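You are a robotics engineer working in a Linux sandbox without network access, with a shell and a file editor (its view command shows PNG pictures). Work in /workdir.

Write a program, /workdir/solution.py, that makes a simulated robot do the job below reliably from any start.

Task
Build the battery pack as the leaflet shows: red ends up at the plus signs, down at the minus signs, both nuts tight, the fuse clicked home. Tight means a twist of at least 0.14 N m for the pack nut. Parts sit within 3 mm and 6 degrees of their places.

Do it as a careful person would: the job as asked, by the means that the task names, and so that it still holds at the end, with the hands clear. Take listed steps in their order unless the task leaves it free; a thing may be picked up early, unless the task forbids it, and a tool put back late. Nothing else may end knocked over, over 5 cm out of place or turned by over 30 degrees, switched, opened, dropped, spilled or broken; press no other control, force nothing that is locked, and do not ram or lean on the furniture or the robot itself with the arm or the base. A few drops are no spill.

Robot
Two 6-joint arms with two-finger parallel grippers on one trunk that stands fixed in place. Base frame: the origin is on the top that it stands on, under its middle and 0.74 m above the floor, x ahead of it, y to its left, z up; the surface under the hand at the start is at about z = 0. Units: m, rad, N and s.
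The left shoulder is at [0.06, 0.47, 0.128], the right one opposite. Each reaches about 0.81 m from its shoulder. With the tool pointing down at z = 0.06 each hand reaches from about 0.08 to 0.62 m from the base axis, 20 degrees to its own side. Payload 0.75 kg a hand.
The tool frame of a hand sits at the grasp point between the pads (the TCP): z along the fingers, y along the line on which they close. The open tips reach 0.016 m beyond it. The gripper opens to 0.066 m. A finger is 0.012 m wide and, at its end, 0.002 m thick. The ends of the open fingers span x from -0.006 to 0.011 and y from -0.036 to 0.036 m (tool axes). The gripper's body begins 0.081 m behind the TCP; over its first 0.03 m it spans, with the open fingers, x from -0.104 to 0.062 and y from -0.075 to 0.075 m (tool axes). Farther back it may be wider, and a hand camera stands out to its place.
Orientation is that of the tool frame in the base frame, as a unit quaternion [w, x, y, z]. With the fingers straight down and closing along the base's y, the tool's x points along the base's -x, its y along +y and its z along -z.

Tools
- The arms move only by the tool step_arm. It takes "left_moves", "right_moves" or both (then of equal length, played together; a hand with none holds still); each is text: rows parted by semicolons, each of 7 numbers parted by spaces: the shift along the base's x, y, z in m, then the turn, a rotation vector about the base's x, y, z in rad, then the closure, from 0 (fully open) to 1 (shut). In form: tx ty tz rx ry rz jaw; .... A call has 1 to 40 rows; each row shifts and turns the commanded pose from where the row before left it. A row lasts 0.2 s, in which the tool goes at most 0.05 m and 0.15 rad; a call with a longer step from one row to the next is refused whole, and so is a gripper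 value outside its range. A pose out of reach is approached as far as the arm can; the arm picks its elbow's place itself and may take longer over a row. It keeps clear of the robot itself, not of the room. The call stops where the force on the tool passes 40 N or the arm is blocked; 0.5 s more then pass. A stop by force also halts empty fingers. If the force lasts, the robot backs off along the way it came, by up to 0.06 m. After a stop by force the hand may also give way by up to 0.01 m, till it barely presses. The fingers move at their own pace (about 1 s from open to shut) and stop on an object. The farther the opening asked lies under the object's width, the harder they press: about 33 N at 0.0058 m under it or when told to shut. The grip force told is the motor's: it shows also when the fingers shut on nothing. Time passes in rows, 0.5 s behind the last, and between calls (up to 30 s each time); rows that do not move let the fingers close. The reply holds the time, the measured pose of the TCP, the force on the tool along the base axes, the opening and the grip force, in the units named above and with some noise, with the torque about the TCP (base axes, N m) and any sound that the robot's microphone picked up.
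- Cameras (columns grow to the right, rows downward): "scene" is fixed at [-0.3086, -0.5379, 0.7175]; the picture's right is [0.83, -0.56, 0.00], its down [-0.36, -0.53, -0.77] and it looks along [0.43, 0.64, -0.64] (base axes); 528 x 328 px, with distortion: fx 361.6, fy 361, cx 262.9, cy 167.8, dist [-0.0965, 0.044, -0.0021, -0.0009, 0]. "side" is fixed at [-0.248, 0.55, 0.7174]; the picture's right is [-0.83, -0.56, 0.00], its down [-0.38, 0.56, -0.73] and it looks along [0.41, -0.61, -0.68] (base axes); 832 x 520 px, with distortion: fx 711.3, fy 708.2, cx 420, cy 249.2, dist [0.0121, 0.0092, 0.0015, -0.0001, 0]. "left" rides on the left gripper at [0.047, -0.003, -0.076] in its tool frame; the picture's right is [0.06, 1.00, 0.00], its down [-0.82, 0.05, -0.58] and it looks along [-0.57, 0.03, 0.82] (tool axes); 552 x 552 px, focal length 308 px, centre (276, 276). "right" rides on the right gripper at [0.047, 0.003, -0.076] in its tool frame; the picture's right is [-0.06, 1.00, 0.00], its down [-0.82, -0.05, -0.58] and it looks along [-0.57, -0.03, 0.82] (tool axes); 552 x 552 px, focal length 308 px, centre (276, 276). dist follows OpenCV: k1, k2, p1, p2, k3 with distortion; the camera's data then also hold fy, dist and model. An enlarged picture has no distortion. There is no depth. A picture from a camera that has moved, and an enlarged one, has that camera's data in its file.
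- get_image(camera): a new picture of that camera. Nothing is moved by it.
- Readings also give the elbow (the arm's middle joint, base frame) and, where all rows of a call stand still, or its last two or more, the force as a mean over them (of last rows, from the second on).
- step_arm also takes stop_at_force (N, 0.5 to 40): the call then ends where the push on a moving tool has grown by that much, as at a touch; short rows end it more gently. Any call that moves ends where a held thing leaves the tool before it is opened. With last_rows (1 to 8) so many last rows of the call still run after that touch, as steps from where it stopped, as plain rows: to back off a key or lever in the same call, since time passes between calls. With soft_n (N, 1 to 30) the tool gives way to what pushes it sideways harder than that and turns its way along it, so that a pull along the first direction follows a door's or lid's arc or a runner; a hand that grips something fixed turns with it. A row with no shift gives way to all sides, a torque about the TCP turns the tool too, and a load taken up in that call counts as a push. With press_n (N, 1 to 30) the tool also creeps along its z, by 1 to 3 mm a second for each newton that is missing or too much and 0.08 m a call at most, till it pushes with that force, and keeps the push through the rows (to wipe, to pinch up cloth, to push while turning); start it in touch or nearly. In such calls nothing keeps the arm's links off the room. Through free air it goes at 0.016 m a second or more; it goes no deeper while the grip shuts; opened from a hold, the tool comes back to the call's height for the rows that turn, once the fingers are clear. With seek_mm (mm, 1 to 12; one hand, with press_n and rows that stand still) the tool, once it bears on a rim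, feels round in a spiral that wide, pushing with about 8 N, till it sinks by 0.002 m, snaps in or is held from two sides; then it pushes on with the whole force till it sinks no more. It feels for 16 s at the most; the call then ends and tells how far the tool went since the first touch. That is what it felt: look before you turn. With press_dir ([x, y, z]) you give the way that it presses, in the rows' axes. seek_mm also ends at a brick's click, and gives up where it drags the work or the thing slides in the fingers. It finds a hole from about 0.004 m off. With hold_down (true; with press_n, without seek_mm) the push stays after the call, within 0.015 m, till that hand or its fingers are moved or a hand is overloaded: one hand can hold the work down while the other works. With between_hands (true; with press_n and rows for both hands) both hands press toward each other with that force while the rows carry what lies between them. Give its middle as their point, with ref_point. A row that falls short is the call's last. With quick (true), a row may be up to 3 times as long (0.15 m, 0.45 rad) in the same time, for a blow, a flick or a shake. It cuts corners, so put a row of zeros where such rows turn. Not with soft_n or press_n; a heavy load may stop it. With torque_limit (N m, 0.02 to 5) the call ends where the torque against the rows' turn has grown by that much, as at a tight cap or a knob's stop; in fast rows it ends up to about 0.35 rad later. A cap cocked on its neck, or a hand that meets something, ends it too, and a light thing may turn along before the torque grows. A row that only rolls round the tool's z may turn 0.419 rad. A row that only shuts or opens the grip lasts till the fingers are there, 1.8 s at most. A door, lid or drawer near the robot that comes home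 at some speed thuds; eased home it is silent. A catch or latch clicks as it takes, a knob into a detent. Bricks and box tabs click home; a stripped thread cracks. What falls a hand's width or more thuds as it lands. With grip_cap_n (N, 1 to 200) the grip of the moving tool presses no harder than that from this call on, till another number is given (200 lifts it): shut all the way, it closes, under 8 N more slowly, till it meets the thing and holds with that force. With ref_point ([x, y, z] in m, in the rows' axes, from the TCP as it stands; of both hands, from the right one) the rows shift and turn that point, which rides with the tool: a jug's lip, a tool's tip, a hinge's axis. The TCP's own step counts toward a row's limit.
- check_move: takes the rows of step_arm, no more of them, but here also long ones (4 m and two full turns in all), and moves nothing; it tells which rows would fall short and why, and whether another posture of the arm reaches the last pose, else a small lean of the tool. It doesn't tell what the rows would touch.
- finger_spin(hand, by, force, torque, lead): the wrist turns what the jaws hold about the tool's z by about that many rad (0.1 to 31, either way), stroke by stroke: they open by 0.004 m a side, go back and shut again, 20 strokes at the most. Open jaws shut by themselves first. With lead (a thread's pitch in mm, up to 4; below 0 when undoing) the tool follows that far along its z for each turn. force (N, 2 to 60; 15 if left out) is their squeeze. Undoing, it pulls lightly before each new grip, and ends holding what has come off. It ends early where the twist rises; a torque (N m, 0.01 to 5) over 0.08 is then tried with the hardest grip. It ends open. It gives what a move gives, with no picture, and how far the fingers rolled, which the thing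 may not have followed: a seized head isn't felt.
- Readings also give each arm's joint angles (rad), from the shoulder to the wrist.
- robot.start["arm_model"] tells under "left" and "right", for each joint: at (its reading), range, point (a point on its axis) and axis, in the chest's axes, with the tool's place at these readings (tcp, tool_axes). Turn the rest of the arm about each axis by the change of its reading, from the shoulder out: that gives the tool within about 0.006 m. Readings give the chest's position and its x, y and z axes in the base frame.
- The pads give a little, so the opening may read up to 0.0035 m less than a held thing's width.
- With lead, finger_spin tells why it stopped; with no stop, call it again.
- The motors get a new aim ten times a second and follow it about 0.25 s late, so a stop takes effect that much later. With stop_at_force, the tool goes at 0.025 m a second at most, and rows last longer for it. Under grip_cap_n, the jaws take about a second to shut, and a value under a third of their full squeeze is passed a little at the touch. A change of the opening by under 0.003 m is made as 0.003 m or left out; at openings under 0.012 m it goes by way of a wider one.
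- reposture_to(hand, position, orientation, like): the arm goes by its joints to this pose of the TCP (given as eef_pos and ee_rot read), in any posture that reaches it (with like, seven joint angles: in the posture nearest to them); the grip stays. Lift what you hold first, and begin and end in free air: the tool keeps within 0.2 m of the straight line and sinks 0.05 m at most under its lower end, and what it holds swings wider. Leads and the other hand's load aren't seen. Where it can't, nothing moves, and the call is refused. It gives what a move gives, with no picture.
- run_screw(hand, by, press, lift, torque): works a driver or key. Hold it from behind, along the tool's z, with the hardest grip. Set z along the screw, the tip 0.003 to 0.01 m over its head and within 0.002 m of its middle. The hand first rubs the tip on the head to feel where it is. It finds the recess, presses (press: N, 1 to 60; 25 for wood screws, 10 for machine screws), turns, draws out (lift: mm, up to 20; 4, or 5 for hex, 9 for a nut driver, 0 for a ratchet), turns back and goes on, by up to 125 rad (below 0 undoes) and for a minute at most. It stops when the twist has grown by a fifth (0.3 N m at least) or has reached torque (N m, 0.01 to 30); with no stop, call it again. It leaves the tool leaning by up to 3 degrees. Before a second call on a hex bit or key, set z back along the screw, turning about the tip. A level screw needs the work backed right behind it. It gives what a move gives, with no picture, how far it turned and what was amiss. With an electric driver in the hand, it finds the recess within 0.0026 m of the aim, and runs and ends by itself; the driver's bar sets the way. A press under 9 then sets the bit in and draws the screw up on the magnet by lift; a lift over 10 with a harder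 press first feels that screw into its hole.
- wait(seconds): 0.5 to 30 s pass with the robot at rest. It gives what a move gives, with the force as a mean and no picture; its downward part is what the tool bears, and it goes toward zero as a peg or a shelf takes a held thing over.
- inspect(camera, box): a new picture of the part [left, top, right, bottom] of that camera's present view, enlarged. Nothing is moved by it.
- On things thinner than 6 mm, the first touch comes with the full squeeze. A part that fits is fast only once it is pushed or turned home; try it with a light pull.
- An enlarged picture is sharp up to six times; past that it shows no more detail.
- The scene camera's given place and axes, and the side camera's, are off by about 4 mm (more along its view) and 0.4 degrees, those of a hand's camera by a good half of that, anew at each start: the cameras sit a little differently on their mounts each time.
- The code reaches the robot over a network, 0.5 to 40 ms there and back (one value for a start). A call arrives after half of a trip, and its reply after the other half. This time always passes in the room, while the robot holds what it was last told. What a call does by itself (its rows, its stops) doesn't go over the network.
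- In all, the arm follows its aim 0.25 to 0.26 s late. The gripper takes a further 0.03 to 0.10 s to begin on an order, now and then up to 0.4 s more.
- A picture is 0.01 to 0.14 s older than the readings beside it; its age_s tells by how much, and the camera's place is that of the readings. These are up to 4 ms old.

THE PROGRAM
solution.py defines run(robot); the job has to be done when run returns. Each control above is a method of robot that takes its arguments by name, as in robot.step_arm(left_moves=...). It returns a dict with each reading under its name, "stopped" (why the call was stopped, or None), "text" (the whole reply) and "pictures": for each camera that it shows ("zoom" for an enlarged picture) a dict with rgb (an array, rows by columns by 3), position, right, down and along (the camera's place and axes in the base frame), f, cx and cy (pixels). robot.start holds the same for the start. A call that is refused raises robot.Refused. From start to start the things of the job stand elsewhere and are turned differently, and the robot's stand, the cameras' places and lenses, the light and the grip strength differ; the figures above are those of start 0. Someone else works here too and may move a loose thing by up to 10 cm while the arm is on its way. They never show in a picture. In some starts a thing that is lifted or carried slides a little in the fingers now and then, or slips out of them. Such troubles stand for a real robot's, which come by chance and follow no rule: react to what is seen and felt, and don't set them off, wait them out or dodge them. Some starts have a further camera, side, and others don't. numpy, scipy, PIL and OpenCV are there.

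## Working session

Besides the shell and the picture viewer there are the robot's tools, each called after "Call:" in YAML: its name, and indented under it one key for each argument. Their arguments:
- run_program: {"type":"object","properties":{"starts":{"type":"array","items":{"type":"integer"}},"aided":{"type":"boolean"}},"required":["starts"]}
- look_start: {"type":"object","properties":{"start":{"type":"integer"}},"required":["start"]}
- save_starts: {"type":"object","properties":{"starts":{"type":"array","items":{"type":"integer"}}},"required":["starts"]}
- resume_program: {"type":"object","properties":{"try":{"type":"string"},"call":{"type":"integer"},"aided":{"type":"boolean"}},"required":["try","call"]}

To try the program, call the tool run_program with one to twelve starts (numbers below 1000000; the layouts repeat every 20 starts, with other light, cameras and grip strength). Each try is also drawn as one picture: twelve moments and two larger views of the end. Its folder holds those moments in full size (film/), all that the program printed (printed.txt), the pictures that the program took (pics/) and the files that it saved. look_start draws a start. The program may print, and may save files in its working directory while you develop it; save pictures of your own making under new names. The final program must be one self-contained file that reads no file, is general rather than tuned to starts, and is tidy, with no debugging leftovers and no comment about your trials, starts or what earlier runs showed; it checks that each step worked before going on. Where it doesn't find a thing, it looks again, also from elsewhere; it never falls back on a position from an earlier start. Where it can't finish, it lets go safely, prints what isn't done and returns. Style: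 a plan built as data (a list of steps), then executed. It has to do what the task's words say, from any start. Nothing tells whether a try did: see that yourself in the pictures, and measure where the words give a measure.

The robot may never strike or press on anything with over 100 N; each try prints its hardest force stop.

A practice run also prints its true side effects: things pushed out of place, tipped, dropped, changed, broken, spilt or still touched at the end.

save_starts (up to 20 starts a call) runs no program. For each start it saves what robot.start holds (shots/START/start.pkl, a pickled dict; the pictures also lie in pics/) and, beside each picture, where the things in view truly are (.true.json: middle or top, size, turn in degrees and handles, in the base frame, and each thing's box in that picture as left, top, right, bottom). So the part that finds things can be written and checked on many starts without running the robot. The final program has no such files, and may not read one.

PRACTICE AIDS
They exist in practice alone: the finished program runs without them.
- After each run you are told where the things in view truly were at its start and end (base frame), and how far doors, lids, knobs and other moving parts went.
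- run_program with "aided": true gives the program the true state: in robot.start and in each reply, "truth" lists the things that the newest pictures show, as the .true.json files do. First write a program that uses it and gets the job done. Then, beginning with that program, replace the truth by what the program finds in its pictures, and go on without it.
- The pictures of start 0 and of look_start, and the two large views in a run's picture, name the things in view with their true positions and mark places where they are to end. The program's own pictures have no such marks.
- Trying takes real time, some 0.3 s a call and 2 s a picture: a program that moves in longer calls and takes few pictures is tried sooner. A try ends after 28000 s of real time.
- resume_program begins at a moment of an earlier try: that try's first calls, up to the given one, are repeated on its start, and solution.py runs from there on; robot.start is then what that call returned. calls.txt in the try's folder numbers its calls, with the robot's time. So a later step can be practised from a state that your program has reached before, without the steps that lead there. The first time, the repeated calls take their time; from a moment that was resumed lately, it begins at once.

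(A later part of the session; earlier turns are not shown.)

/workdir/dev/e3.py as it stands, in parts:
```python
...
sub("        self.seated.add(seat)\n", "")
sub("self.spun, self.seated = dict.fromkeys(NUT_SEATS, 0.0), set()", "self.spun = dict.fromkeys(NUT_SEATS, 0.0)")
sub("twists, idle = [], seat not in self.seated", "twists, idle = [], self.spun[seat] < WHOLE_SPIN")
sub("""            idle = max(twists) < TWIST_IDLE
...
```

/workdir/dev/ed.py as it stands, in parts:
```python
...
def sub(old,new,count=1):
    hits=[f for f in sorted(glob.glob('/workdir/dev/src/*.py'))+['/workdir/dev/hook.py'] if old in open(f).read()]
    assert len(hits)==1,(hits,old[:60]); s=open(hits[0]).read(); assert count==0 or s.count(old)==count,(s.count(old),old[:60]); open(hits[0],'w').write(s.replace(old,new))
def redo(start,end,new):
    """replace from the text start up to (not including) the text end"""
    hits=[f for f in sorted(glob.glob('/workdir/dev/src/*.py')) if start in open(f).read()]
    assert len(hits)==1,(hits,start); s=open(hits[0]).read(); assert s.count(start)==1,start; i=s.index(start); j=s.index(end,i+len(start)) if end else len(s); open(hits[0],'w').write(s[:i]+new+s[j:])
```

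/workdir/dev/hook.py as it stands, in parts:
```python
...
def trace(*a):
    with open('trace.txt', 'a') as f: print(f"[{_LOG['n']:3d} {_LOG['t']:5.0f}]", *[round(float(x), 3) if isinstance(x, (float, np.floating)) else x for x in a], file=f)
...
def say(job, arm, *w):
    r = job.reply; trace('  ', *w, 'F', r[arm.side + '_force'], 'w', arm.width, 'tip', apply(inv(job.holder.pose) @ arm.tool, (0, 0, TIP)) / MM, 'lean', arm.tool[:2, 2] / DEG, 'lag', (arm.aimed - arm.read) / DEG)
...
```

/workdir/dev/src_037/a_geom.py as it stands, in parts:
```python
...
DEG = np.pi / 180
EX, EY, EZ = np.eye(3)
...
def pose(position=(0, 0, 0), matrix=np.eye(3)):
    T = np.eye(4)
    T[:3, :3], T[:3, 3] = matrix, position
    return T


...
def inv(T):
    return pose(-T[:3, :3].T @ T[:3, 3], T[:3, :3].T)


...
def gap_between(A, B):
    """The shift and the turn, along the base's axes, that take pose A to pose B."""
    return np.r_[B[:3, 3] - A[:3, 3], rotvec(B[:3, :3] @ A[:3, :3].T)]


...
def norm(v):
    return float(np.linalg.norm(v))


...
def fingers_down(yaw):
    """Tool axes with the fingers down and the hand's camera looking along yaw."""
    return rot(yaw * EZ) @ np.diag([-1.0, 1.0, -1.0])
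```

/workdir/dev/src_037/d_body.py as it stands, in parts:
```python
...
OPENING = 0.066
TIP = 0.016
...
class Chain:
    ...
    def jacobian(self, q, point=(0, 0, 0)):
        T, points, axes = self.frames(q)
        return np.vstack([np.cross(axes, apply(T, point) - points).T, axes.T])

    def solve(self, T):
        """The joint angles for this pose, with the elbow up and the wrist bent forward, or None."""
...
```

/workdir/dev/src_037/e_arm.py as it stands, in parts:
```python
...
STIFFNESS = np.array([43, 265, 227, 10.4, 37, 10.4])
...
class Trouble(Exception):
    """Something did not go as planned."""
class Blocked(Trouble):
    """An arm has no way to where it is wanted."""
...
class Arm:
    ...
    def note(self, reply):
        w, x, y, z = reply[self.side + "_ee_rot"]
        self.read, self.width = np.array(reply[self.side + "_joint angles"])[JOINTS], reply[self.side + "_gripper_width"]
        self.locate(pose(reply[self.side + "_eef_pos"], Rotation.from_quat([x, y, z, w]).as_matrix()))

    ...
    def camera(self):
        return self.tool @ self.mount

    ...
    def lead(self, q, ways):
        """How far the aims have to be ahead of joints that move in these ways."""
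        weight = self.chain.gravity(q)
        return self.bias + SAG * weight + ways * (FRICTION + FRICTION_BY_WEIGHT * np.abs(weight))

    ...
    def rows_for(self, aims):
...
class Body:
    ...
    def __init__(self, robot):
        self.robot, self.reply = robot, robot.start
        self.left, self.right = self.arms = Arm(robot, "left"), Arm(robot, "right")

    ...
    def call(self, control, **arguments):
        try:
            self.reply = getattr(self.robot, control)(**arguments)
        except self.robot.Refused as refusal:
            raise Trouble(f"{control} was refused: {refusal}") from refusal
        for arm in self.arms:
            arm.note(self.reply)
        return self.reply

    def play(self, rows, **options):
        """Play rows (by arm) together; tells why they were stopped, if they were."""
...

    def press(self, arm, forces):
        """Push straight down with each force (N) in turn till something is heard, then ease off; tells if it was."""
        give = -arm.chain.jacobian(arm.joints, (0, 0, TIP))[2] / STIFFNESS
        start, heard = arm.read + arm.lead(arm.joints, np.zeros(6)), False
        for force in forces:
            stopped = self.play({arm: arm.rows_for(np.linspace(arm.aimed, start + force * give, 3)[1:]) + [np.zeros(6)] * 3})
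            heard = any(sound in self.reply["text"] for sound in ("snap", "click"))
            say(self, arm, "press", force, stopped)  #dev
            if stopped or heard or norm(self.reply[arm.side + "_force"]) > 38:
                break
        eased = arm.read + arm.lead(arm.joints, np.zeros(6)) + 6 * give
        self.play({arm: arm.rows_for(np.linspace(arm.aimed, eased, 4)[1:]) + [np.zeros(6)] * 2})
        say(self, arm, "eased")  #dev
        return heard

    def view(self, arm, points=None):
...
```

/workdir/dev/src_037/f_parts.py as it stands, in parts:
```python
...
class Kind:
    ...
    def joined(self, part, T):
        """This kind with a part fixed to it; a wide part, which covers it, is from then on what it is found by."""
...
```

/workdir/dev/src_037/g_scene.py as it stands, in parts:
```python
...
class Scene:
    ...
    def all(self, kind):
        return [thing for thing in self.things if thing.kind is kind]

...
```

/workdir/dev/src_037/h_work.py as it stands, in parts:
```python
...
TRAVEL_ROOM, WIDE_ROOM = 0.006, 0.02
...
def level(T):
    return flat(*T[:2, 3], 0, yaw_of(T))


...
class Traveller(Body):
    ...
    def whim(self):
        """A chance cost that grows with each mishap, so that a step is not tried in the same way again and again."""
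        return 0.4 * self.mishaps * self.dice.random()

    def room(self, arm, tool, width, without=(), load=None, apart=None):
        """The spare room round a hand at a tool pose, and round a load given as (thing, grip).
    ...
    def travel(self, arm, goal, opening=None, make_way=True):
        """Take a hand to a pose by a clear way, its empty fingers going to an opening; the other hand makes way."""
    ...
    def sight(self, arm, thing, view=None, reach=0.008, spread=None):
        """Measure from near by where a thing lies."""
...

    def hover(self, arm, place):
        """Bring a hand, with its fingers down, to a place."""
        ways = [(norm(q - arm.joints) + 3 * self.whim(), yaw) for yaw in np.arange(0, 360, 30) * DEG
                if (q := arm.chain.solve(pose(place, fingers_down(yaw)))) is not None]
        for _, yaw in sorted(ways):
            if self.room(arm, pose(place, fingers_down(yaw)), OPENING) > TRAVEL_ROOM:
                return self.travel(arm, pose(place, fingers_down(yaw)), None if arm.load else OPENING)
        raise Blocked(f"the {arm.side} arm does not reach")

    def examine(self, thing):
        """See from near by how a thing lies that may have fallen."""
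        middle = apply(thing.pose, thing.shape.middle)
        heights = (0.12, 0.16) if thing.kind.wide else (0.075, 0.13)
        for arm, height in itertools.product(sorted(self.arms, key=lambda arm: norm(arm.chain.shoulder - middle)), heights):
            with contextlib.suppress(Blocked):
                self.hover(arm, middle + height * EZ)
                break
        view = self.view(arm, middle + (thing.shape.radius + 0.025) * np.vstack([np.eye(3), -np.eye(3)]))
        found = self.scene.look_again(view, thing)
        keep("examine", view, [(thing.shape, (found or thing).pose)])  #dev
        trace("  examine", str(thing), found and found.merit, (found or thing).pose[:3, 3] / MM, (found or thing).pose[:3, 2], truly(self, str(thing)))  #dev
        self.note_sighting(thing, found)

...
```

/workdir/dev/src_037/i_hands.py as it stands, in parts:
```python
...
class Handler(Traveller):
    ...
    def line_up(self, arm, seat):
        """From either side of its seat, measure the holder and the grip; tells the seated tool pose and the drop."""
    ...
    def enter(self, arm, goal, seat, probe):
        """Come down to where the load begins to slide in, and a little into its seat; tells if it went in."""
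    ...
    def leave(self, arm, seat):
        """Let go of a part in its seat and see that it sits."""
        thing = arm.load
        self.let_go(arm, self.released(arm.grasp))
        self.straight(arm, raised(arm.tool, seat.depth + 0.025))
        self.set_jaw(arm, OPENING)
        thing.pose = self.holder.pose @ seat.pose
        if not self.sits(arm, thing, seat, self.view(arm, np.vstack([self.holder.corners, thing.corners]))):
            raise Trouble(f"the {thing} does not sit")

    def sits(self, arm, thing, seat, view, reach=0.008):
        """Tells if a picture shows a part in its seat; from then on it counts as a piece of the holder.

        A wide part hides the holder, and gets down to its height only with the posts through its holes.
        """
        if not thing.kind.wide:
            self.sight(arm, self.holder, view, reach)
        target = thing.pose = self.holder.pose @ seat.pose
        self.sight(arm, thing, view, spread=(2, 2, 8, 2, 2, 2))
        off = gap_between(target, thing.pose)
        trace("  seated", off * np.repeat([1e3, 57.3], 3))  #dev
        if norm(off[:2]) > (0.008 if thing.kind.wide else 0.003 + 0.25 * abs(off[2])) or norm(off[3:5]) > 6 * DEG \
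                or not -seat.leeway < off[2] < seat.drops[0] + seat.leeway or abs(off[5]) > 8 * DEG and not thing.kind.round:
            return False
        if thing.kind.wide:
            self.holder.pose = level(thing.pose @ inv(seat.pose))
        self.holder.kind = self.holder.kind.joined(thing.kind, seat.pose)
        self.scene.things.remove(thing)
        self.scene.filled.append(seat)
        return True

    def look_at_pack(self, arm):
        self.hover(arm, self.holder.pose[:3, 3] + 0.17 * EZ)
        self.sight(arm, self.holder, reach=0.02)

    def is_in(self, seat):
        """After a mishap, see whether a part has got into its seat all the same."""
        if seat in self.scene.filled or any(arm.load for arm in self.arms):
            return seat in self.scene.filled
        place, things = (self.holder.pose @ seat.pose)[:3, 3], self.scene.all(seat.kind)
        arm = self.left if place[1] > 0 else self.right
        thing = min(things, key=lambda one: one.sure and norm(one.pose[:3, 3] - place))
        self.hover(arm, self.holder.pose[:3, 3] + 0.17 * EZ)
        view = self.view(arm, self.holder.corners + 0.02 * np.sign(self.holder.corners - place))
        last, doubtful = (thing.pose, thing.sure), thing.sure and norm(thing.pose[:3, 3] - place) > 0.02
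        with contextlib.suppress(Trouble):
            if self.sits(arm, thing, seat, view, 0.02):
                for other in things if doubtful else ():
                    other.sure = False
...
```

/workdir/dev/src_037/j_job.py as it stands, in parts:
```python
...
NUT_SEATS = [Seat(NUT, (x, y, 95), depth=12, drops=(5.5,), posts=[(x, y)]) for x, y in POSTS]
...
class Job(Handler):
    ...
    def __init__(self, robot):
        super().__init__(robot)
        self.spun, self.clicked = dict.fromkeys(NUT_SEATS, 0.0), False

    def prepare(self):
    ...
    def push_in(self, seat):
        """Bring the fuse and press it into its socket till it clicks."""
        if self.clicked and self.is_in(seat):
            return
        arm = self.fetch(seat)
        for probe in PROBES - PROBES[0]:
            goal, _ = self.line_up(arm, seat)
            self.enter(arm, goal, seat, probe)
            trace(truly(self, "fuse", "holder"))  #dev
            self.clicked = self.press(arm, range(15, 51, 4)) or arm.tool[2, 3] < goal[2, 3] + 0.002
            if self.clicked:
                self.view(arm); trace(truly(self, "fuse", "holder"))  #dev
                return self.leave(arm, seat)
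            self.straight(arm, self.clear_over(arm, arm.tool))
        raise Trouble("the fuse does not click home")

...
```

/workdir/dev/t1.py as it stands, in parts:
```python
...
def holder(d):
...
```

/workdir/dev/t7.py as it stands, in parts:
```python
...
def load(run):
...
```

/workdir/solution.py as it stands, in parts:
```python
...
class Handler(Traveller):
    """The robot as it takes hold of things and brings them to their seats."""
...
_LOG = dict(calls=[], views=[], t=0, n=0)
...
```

```bash
cd /workdir; for r in runs/037_start* runs/038_start*; do echo -n "$r: "; grep -c -i "snap" $r/trace.txt; done; grep -h -i "snap" runs/037_start3/trace.txt | cut -c1-700; cat dev/hook.py | head -80
```

```text
runs/037_start200: 1
runs/037_start201: 1
runs/037_start203: 1
runs/037_start208: 1
runs/037_start210: 1
runs/037_start211: 1
runs/037_start215: 1
runs/037_start219: 1
runs/037_start222: 1
runs/037_start226: 1
runs/037_start229: 1
runs/037_start3: 1
runs/038_start0: 0
runs/038_start1: 1
runs/038_start11: 1
runs/038_start13: 1
runs/038_start16: 0
runs/038_start17: 1
runs/038_start18: 1
runs/038_start2: 1
runs/038_start4: 1
runs/038_start5: 1
runs/038_start7: 1
runs/038_start9: 1
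[749  1156]    >> step_arm None ['heard: snap']


# ---- dev harness
import pickle, time
np.set_printoptions(precision=2, suppress=True, linewidth=200)
_LOG = dict(calls=[], views=[], t=0, n=0)
def trace(*a):
    with open('trace.txt', 'a') as f: print(f"[{_LOG['n']:3d} {_LOG['t']:5.0f}]", *[round(float(x), 3) if isinstance(x, (float, np.floating)) else x for x in a], file=f)
def keep(label, view, items, **more):
    ok = cv2.imencode('.jpg', view.rgb.astype(np.uint8)[:, :, ::-1], [cv2.IMWRITE_JPEG_QUALITY, 93, cv2.IMWRITE_JPEG_SAMPLING_FACTOR, cv2.IMWRITE_JPEG_SAMPLING_FACTOR_444])[1].tobytes()
    _LOG['views'].append(dict(label=label, n=_LOG['n'], rgb=ok, f=view.f, cx=view.centre[0] + .5, cy=view.centre[1] + .5, camera=view.camera,
        items=[(T, [a for a in find_edges(view, s, T, 2)]) for s, T in items], cover=[T for _, T in view.cover], width=getattr(view, 'width', .066), **more))
class _Proxy:
    def __init__(s, r): s._r = r; s.start = r.start; s.Refused = r.Refused; s.truth = r.start.get('truth')
    def __getattr__(s, name):
        def f(**k):
            t0 = time.time(); r = getattr(s._r, name)(**k); _LOG.setdefault('real', []).append(time.time() - t0); _LOG['n'] += 1; _LOG['t'] = r.get('time', _LOG['t'])
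            if r.get('truth'): s.truth = r['truth']
            _LOG['calls'].append(dict(name=name, args=k, reply={a: b for a, b in r.items() if a != 'pictures'}))
            extra = [l for l in r['text'].split('\n') if not l.startswith(('time', 'left_', 'right_', 'left joints', 'right joints', 'chest'))]
            if name not in ('get_image', 'inspect') and (extra or r['stopped']): trace('   >>', name, r['stopped'], extra)
            return r
        return f
_run = run
def run(robot):
    t0 = time.time()
    try: _run(_Proxy(robot))
    finally:
        pickle.dump(_LOG, open('log.pkl', 'wb')); trace('real', time.time() - t0, 'cpu', time.process_time())
def truth(robot, name):
    return [t for t in robot.truth if t['name'] == name]

import io, base64
class _P(pickle.Pickler):
    def persistent_id(s, o):
        if isinstance(o, _Proxy): return 'robot'
        if isinstance(o, Kind) and o in _KINDS: return ('kind', _KINDS.index(o))
        if isinstance(o, Seat) and o in NUT_SEATS: return ('seat', NUT_SEATS.index(o))
        if isinstance(o, Grasp):
            for i, k in enumerate(_KINDS):
                if o in k.grasps: return ('grasp', i, k.grasps.index(o))
        if isinstance(o, type) and o.__name__ in globals() and globals()[o.__name__] is o and o.__module__ == Kind.__module__: return ('class', o.__name__)
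    def reducer_override(s, o):
        if type(o).__module__ == Kind.__module__ and not isinstance(o, type) and hasattr(o, '__dict__') and not callable(o): return (object.__new__, (type(o),), o.__dict__)
        return NotImplemented
_KINDS = [*WHITE_THINGS, HOLDER, *LOOSE]
def checkpoint(job, number, words):
    trace('==== step', number, words)
    reply, job.reply = job.reply, None; f = io.BytesIO(); _P(f).dump((job, number)); job.reply = reply
    _LOG.setdefault('states', {})[number] = (_LOG['n'], f.getvalue())
    pickle.dump(_LOG, open('log.pkl', 'wb'))
def load_state(data, robot):
    class U(pickle.Unpickler):
        def persistent_load(s, p): return robot if p == 'robot' else NUT_SEATS[p[1]] if p[0] == 'seat' else globals()[p[1]] if p[0] == 'class' else _KINDS[p[1]] if p[0] == 'kind' else _KINDS[p[1]].grasps[p[2]]
    return U(io.BytesIO(data)).load()
def resumed(robot):
    if RESUME is None: return Job(robot), 0
    n, data, later, _ = min(RESUME, key=lambda r: abs(r[3] - robot.start['time']))
    _LOG['n'] = n; job, number = load_state(base64.b64decode(data), robot); job.reply = robot.start
    job.__dict__.setdefault('clicked', False)
    if later:
        for arm in job.arms: arm.load = None; arm.note(robot.start); arm.resync(); arm.jaw = float(np.clip(1 - arm.width / OPENING, 0, 1))
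    return job, number

def say(job, arm, *w):
    r = job.reply; trace('  ', *w, 'F', r[arm.side + '_force'], 'w', arm.width, 'tip', apply(inv(job.holder.pose) @ arm.tool, (0, 0, TIP)) / MM, 'lean', arm.tool[:2, 2] / DEG, 'lag', (arm.aimed - arm.read) / DEG)
def truly(job, *names): return [(t['name'][-6:], [round(1000 * c) for c in t['centre']], t['yaw'], t['tilt']) for t in job.robot.truth or () if any(n in t['name'] for n in names)]
def log_lag(arm, before, ways):
    _LOG.setdefault('lags', []).append(dict(n=_LOG['n'], side=arm.side, before=before, ways=ways, read=arm.read.copy(), joints=arm.joints, aimed=arm.aimed.copy(), aim=arm.aim.copy(), bias=arm.bias.copy(), lead=arm.lead(arm.joints, ways)))
```

```bash
cd /workdir; cat runs/03[5-8]_start*/trace.txt | grep -o "heard: [a-z ,]*" | sort | uniq -c; cat dev/ed.py; cat dev/build.py; cat dev/x_slip.py; cat dev/x_recheck.py
```

```text
     22 heard: snap
     26 heard: thud
import glob
def sub(old,new,count=1):
    hits=[f for f in sorted(glob.glob('/workdir/dev/src/*.py'))+['/workdir/dev/hook.py'] if old in open(f).read()]
    assert len(hits)==1,(hits,old[:60]); s=open(hits[0]).read(); assert count==0 or s.count(old)==count,(s.count(old),old[:60]); open(hits[0],'w').write(s.replace(old,new))
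def redo(start,end,new):
    """replace from the text start up to (not including) the text end"""
    hits=[f for f in sorted(glob.glob('/workdir/dev/src/*.py')) if start in open(f).read()]
    assert len(hits)==1,(hits,start); s=open(hits[0]).read(); assert s.count(start)==1,start; i=s.index(start); j=s.index(end,i+len(start)) if end else len(s); open(hits[0],'w').write(s[:i]+new+s[j:])
import glob,sys,re,os,pickle,base64
# build.py [extra.py ...] [final] [last=N] [from=RUN:STEP]
here=os.path.dirname(os.path.abspath(__file__))
final='final' in sys.argv; opt=dict(a.split('=') for a in sys.argv[1:] if '=' in a)
parts=[open(f).read().strip('\n') for f in sorted(glob.glob(here+'/src/*.py'))]+[open(here+'/'+f).read() for f in sys.argv[1:] if f.endswith('.py')]
s='\n\n\n'.join(parts)+'\n'
if final: s=''.join(l for l in s.splitlines(True) if not l.rstrip().endswith('#dev'))
else:
    R=None
    if 'from' in opt:
        R=[]
        for one in opt['from'].split(','):
            run,step,*call=one.split(':'); d=sorted(glob.glob(here+'/../runs/'+run+'*'))[0]; L=pickle.load(open(d+'/log.pkl','rb')); n,data=L['states'][int(step)]
            n=int(call[0]) if call else n; k=n-(L['n']-len(L['calls'])); t=[c['reply']['time'] for c in L['calls'][:k] if 'time' in c['reply']][-1]
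            R.append((n,base64.b64encode(data).decode(),bool(call),t)); print('resume',os.path.basename(d),'call',n,'time',t)
    s+=open(here+'/hook.py').read()+f"LAST={opt.get('last')}\nRESUME={R!r}\n"
compile(s,'solution.py','exec'); open(here+'/../solution.py','w').write(s); print(len(s.splitlines()),'lines')
# forced slips: each start lets one cell, one nut, the fuse and sometimes the plate or board fall once, soon after the lift
_pick0 = Handler.pick
def _pick(self, thing, arm, grasp):
    _pick0(self, thing, arm, grasp)
    todo = _LOG.setdefault('todo', None)
    if todo is None:
        rng = np.random.default_rng(int(abs(self.robot.start['left_eef_pos'][0]) * 1e6) + 5)
        todo = _LOG['todo'] = dict(rng=rng, cell=rng.integers(0, 6), nut=rng.integers(0, 2), fuse=0, plate=rng.integers(0, 3), board=rng.integers(0, 3))
    name = str(thing)
    if name in todo:
        todo[name] -= 1
        if todo[name] == -1:
            rng = todo['rng']
            if rng.random() < 0.6:
                T = raised(arm.tool, rng.uniform(0.02, 0.09)); T[:2, 3] += rng.uniform(0, 0.6) * (self.holder.pose - T)[:2, 3]
                with contextlib.suppress(Blocked): self.travel(arm, T)
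            trace('FORCED SLIP', name, thing.pose[:3, 3] / MM)
            arm.load = None; self.set_jaw(arm, min(OPENING, grasp.width + 0.012)); arm.load = thing; self.set_jaw(arm, 0)
Handler.pick = _pick
# after the fuse, feel both nuts again
PLAN[-1:-1] = [("recheck second nut", Job.tighten, NUT_SEATS[1], NUT_SEATS[0]), ("recheck first nut", Job.tighten, NUT_SEATS[0], NUT_SEATS[1])]
```

```bash
cd /workdir/dev; cat > e30.py <<'EOF'
from ed import *
redo('    def hover(self, arm, place):','    def examine(self, thing):','''    def hover(self, arm, place, back=0.0):
        """Bring a hand, with its fingers down, to a place, or back from there on the side of its camera."""
        tools = [pose(place, fingers_down(yaw * DEG)) @ pose((back, 0, 0)) for yaw in range(0, 360, 30)]
        ways = [(norm(q - arm.joints) + 3 * self.whim(), tool) for tool in tools if (q := arm.chain.solve(tool)) is not None]
        for _, tool in sorted(ways, key=lambda way: way[0]):
            if self.room(arm, tool, OPENING) > TRAVEL_ROOM:
                return self.travel(arm, tool, None if arm.load else OPENING)
        raise Blocked(f"the {arm.side} arm does not reach")

''')
redo('''            raise Trouble(f"the {thing} does not sit")''',None,'''            raise Trouble(f"the {thing} does not sit")
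        self.build_in(thing, seat)

    def sits(self, arm, thing, seat, view, reach=0.008):
        """Tells if a picture shows a part in its seat.

        A wide part hides the holder, and gets down to its height only with the posts through its holes.
        """
        try:
            if not thing.kind.wide:
                self.sight(arm, self.holder, view, reach)
            target = thing.pose = self.holder.pose @ seat.pose
            self.sight(arm, thing, view, spread=(2, 2, 8, 2, 2, 2))
        except Trouble:
            return False
        off = gap_between(target, thing.pose)
        trace("  seated", off * np.repeat([1e3, 57.3], 3))  #dev
        centred = norm(off[:2]) < (0.008 if thing.kind.wide else 0.003 + 0.25 * abs(off[2]))
        square = norm(off[3:5]) < 6 * DEG and (thing.kind.round or abs(off[5]) < 8 * DEG)
        return centred and square and -seat.leeway < off[2] < seat.drops[0] + seat.leeway

    def build_in(self, thing, seat):
        """From now on, count a part that sits as a piece of the holder."""
        if thing.kind.wide:
            self.holder.pose = level(thing.pose @ inv(seat.pose))
        self.holder.kind = self.holder.kind.joined(thing.kind, seat.pose)
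        self.scene.things.remove(thing)
        self.scene.filled.append(seat)

    def look_at_pack(self, arm):
        self.hover(arm, self.holder.pose[:3, 3] + 0.17 * EZ)
        self.sight(arm, self.holder, reach=0.02)

    def is_in(self, seat):
        """After a mishap, see whether a part has got into its seat all the same.

        It has to show there from two places, since from one the rim of an empty socket can pass for a cell's end.
        """
        if seat in self.scene.filled or any(arm.load for arm in self.arms):
            return seat in self.scene.filled
        place, things = (self.holder.pose @ seat.pose)[:3, 3], self.scene.all(seat.kind)
        arm = self.left if place[1] > 0 else self.right
        thing = min(things, key=lambda one: one.sure and norm(one.pose[:3, 3] - place))
        last, doubtful = (thing.pose, thing.sure), thing.sure and norm(thing.pose[:3, 3] - place) > 0.02
        for back in (0, 0.06):
            self.hover(arm, self.holder.pose[:3, 3] + 0.17 * EZ, back)
            view = self.view(arm, self.holder.corners + 0.02 * np.sign(self.holder.corners - place))
            sits, seen = self.sits(arm, thing, seat, view, 0.02), thing.pose
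            thing.pose, thing.sure = last
            if not self.holder.sure:
                raise Trouble("the holder is not where it was")
            if not sits:
                return False
        for other in things if doubtful else ():
            other.sure = False
        thing.pose = seen
        self.build_in(thing, seat)
        return True
''')
sub('''        self.robot, self.reply = robot, robot.start
''','''        self.robot, self.reply, self.clicked = robot, robot.start, False
''')
sub('''        for arm in self.arms:
            arm.note(self.reply)
        return self.reply
''','''        for arm in self.arms:
            arm.note(self.reply)
        self.clicked = self.clicked or any(sound in self.reply["text"] for sound in ("snap", "click"))
        return self.reply
''')
redo('    def press(self, arm, forces):','        eased = arm.read','''    def press(self, arm, forces):
        """Push straight down with each force (N) in turn till a click has been heard, then ease off."""
        give = -arm.chain.jacobian(arm.joints, (0, 0, TIP))[2] / STIFFNESS
        start = arm.read + arm.lead(arm.joints, np.zeros(6))
        for force in forces:
            stopped = self.play({arm: arm.rows_for(np.linspace(arm.aimed, start + force * give, 3)[1:]) + [np.zeros(6)] * 3})
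            say(self, arm, "press", force, stopped)  #dev
            if stopped or self.clicked or norm(self.reply[arm.side + "_force"]) > 38:
                break
''')
sub('''        say(self, arm, "eased")  #dev
        return heard
''','''        say(self, arm, "eased")  #dev
''')
sub('''        self.spun, self.clicked = dict.fromkeys(NUT_SEATS, 0.0), False
''','''        self.spun = dict.fromkeys(NUT_SEATS, 0.0)
''')
sub('''            goal, _ = self.line_up(arm, seat)
            self.enter(arm, goal, seat, probe)
''','''            goal, _ = self.line_up(arm, seat)
            self.clicked = False
            self.enter(arm, goal, seat, probe)
''')
sub('''            self.clicked = self.press(arm, range(15, 51, 4)) or arm.tool[2, 3] < goal[2, 3] + 0.002
''','''            self.press(arm, range(15, 51, 4))
''')
EOF
python e30.py; grep -n "clicked" src/*.py; python - <<'EOF'
import pickle
L=pickle.load(open('/workdir/runs/037_start3/log.pkl','rb'))
for c in L['calls']:
    if 'snap' in c['reply']['text']: print(c['reply']['text']); print([k for k in c['reply']])
EOF
```

```text
src/e_arm.py:177:        self.robot, self.reply, self.clicked = robot, robot.start, False
src/e_arm.py:190:        self.clicked = self.clicked or any(sound in self.reply["text"] for sound in ("snap", "click"))
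src/e_arm.py:274:            if stopped or self.clicked or norm(self.reply[arm.side + "_force"]) > 38:
src/j_job.py:187:        if self.clicked and self.is_in(seat):
src/j_job.py:192:            self.clicked = False
src/j_job.py:196:            if self.clicked:
time: 1155.8
left_eef_pos: [0.1379, 0.2741, 0.247]
left_ee_rot: [-0.021, 0.356, 0.933, -0.056]
left_force: [-0.4, -1.0, -0.3]
left_mean force: [-0.07, -0.83, -0.26]
left_torque: [-0.04, -0.07, 0.02]
left_gripper_width: 0.0322
left_grasp_force: 0.1
left_joint angles: [1.084, -0.52, 0.0, 2.0, 0.113, 1.621, 0.361]
left_elbow: [0.0141, 0.5561, 0.418]
right_eef_pos: [0.1886, 0.0075, 0.1126]
right_ee_rot: [-0.032, 0.566, 0.824, -0.014]
right_force: [2.5, 6.1, 26.1]
right_mean force: [4.15, 8.9, 25.44]
right_torque: [0.32, -0.25, 0.03]
right_gripper_width: 0.0036
right_grasp_force: 33.1
right_joint angles: [1.279, 0.515, 0.0, 1.216, 0.07, 1.417, 2.471]
right_elbow: [0.1169, -0.279, 0.36]
right joints allow a turn about the tool's z of: [0.524, -5.411]
chest position: [0.0001, 0.0001, 0.1282]
chest axes: [[1.0, 0.0, 0.0002], [0.0, 1.0, 0.0], [-0.0002, 0.0, 1.0]]
heard: snap
['stopped', 'text', 'time', 'left_eef_pos', 'left_ee_rot', 'left_force', 'left_mean force', 'left_torque', 'left_gripper_width', 'left_grasp_force', 'left_joint angles', 'left_elbow', 'right_eef_pos', 'right_ee_rot', 'right_force', 'right_mean force', 'right_torque', 'right_gripper_width', 'right_grasp_force', 'right_joint angles', 'right_elbow', "right joints allow a turn about the tool's z of", 'chest position', 'chest axes', 'heard']
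```

```bash
cd /workdir/dev; cat > x_isin.py <<'EOF'
# test is_in on each seat when it is empty and when it is filled, without bookkeeping
_fetch0, _build0 = Handler.fetch, Handler.build_in
def _probe(self, seat, label):
    saved = [(t, t.pose, t.sure) for t in self.scene.things if t is not self.holder]; misses = list(self.scene.misses)
    _LOG['probing'] = True
    try: r = self.is_in(seat)
    except Trouble as e: r = e; self.holder.sure = True
    _LOG['probing'] = False
    for t, p, s in saved: t.pose, t.sure = p, s
    self.scene.misses = misses
    trace('ISIN', label, seat.kind.name, r)
def _fetch(self, seat):
    if not self.mishaps and not any(a.load for a in self.arms): _probe(self, seat, 'empty')
    return _fetch0(self, seat)
def _build(self, thing, seat):
    if _LOG.get('probing'): return
    _probe(self, seat, 'filled')
    _build0(self, thing, seat)
Handler.fetch, Handler.build_in = _fetch, _build
EOF
python build.py x_slip.py x_isin.py; python build.py final; awk 'length>125' ../solution.py; python build.py x_slip.py x_isin.py
```

```text
2514 lines
2349 lines
2514 lines
```

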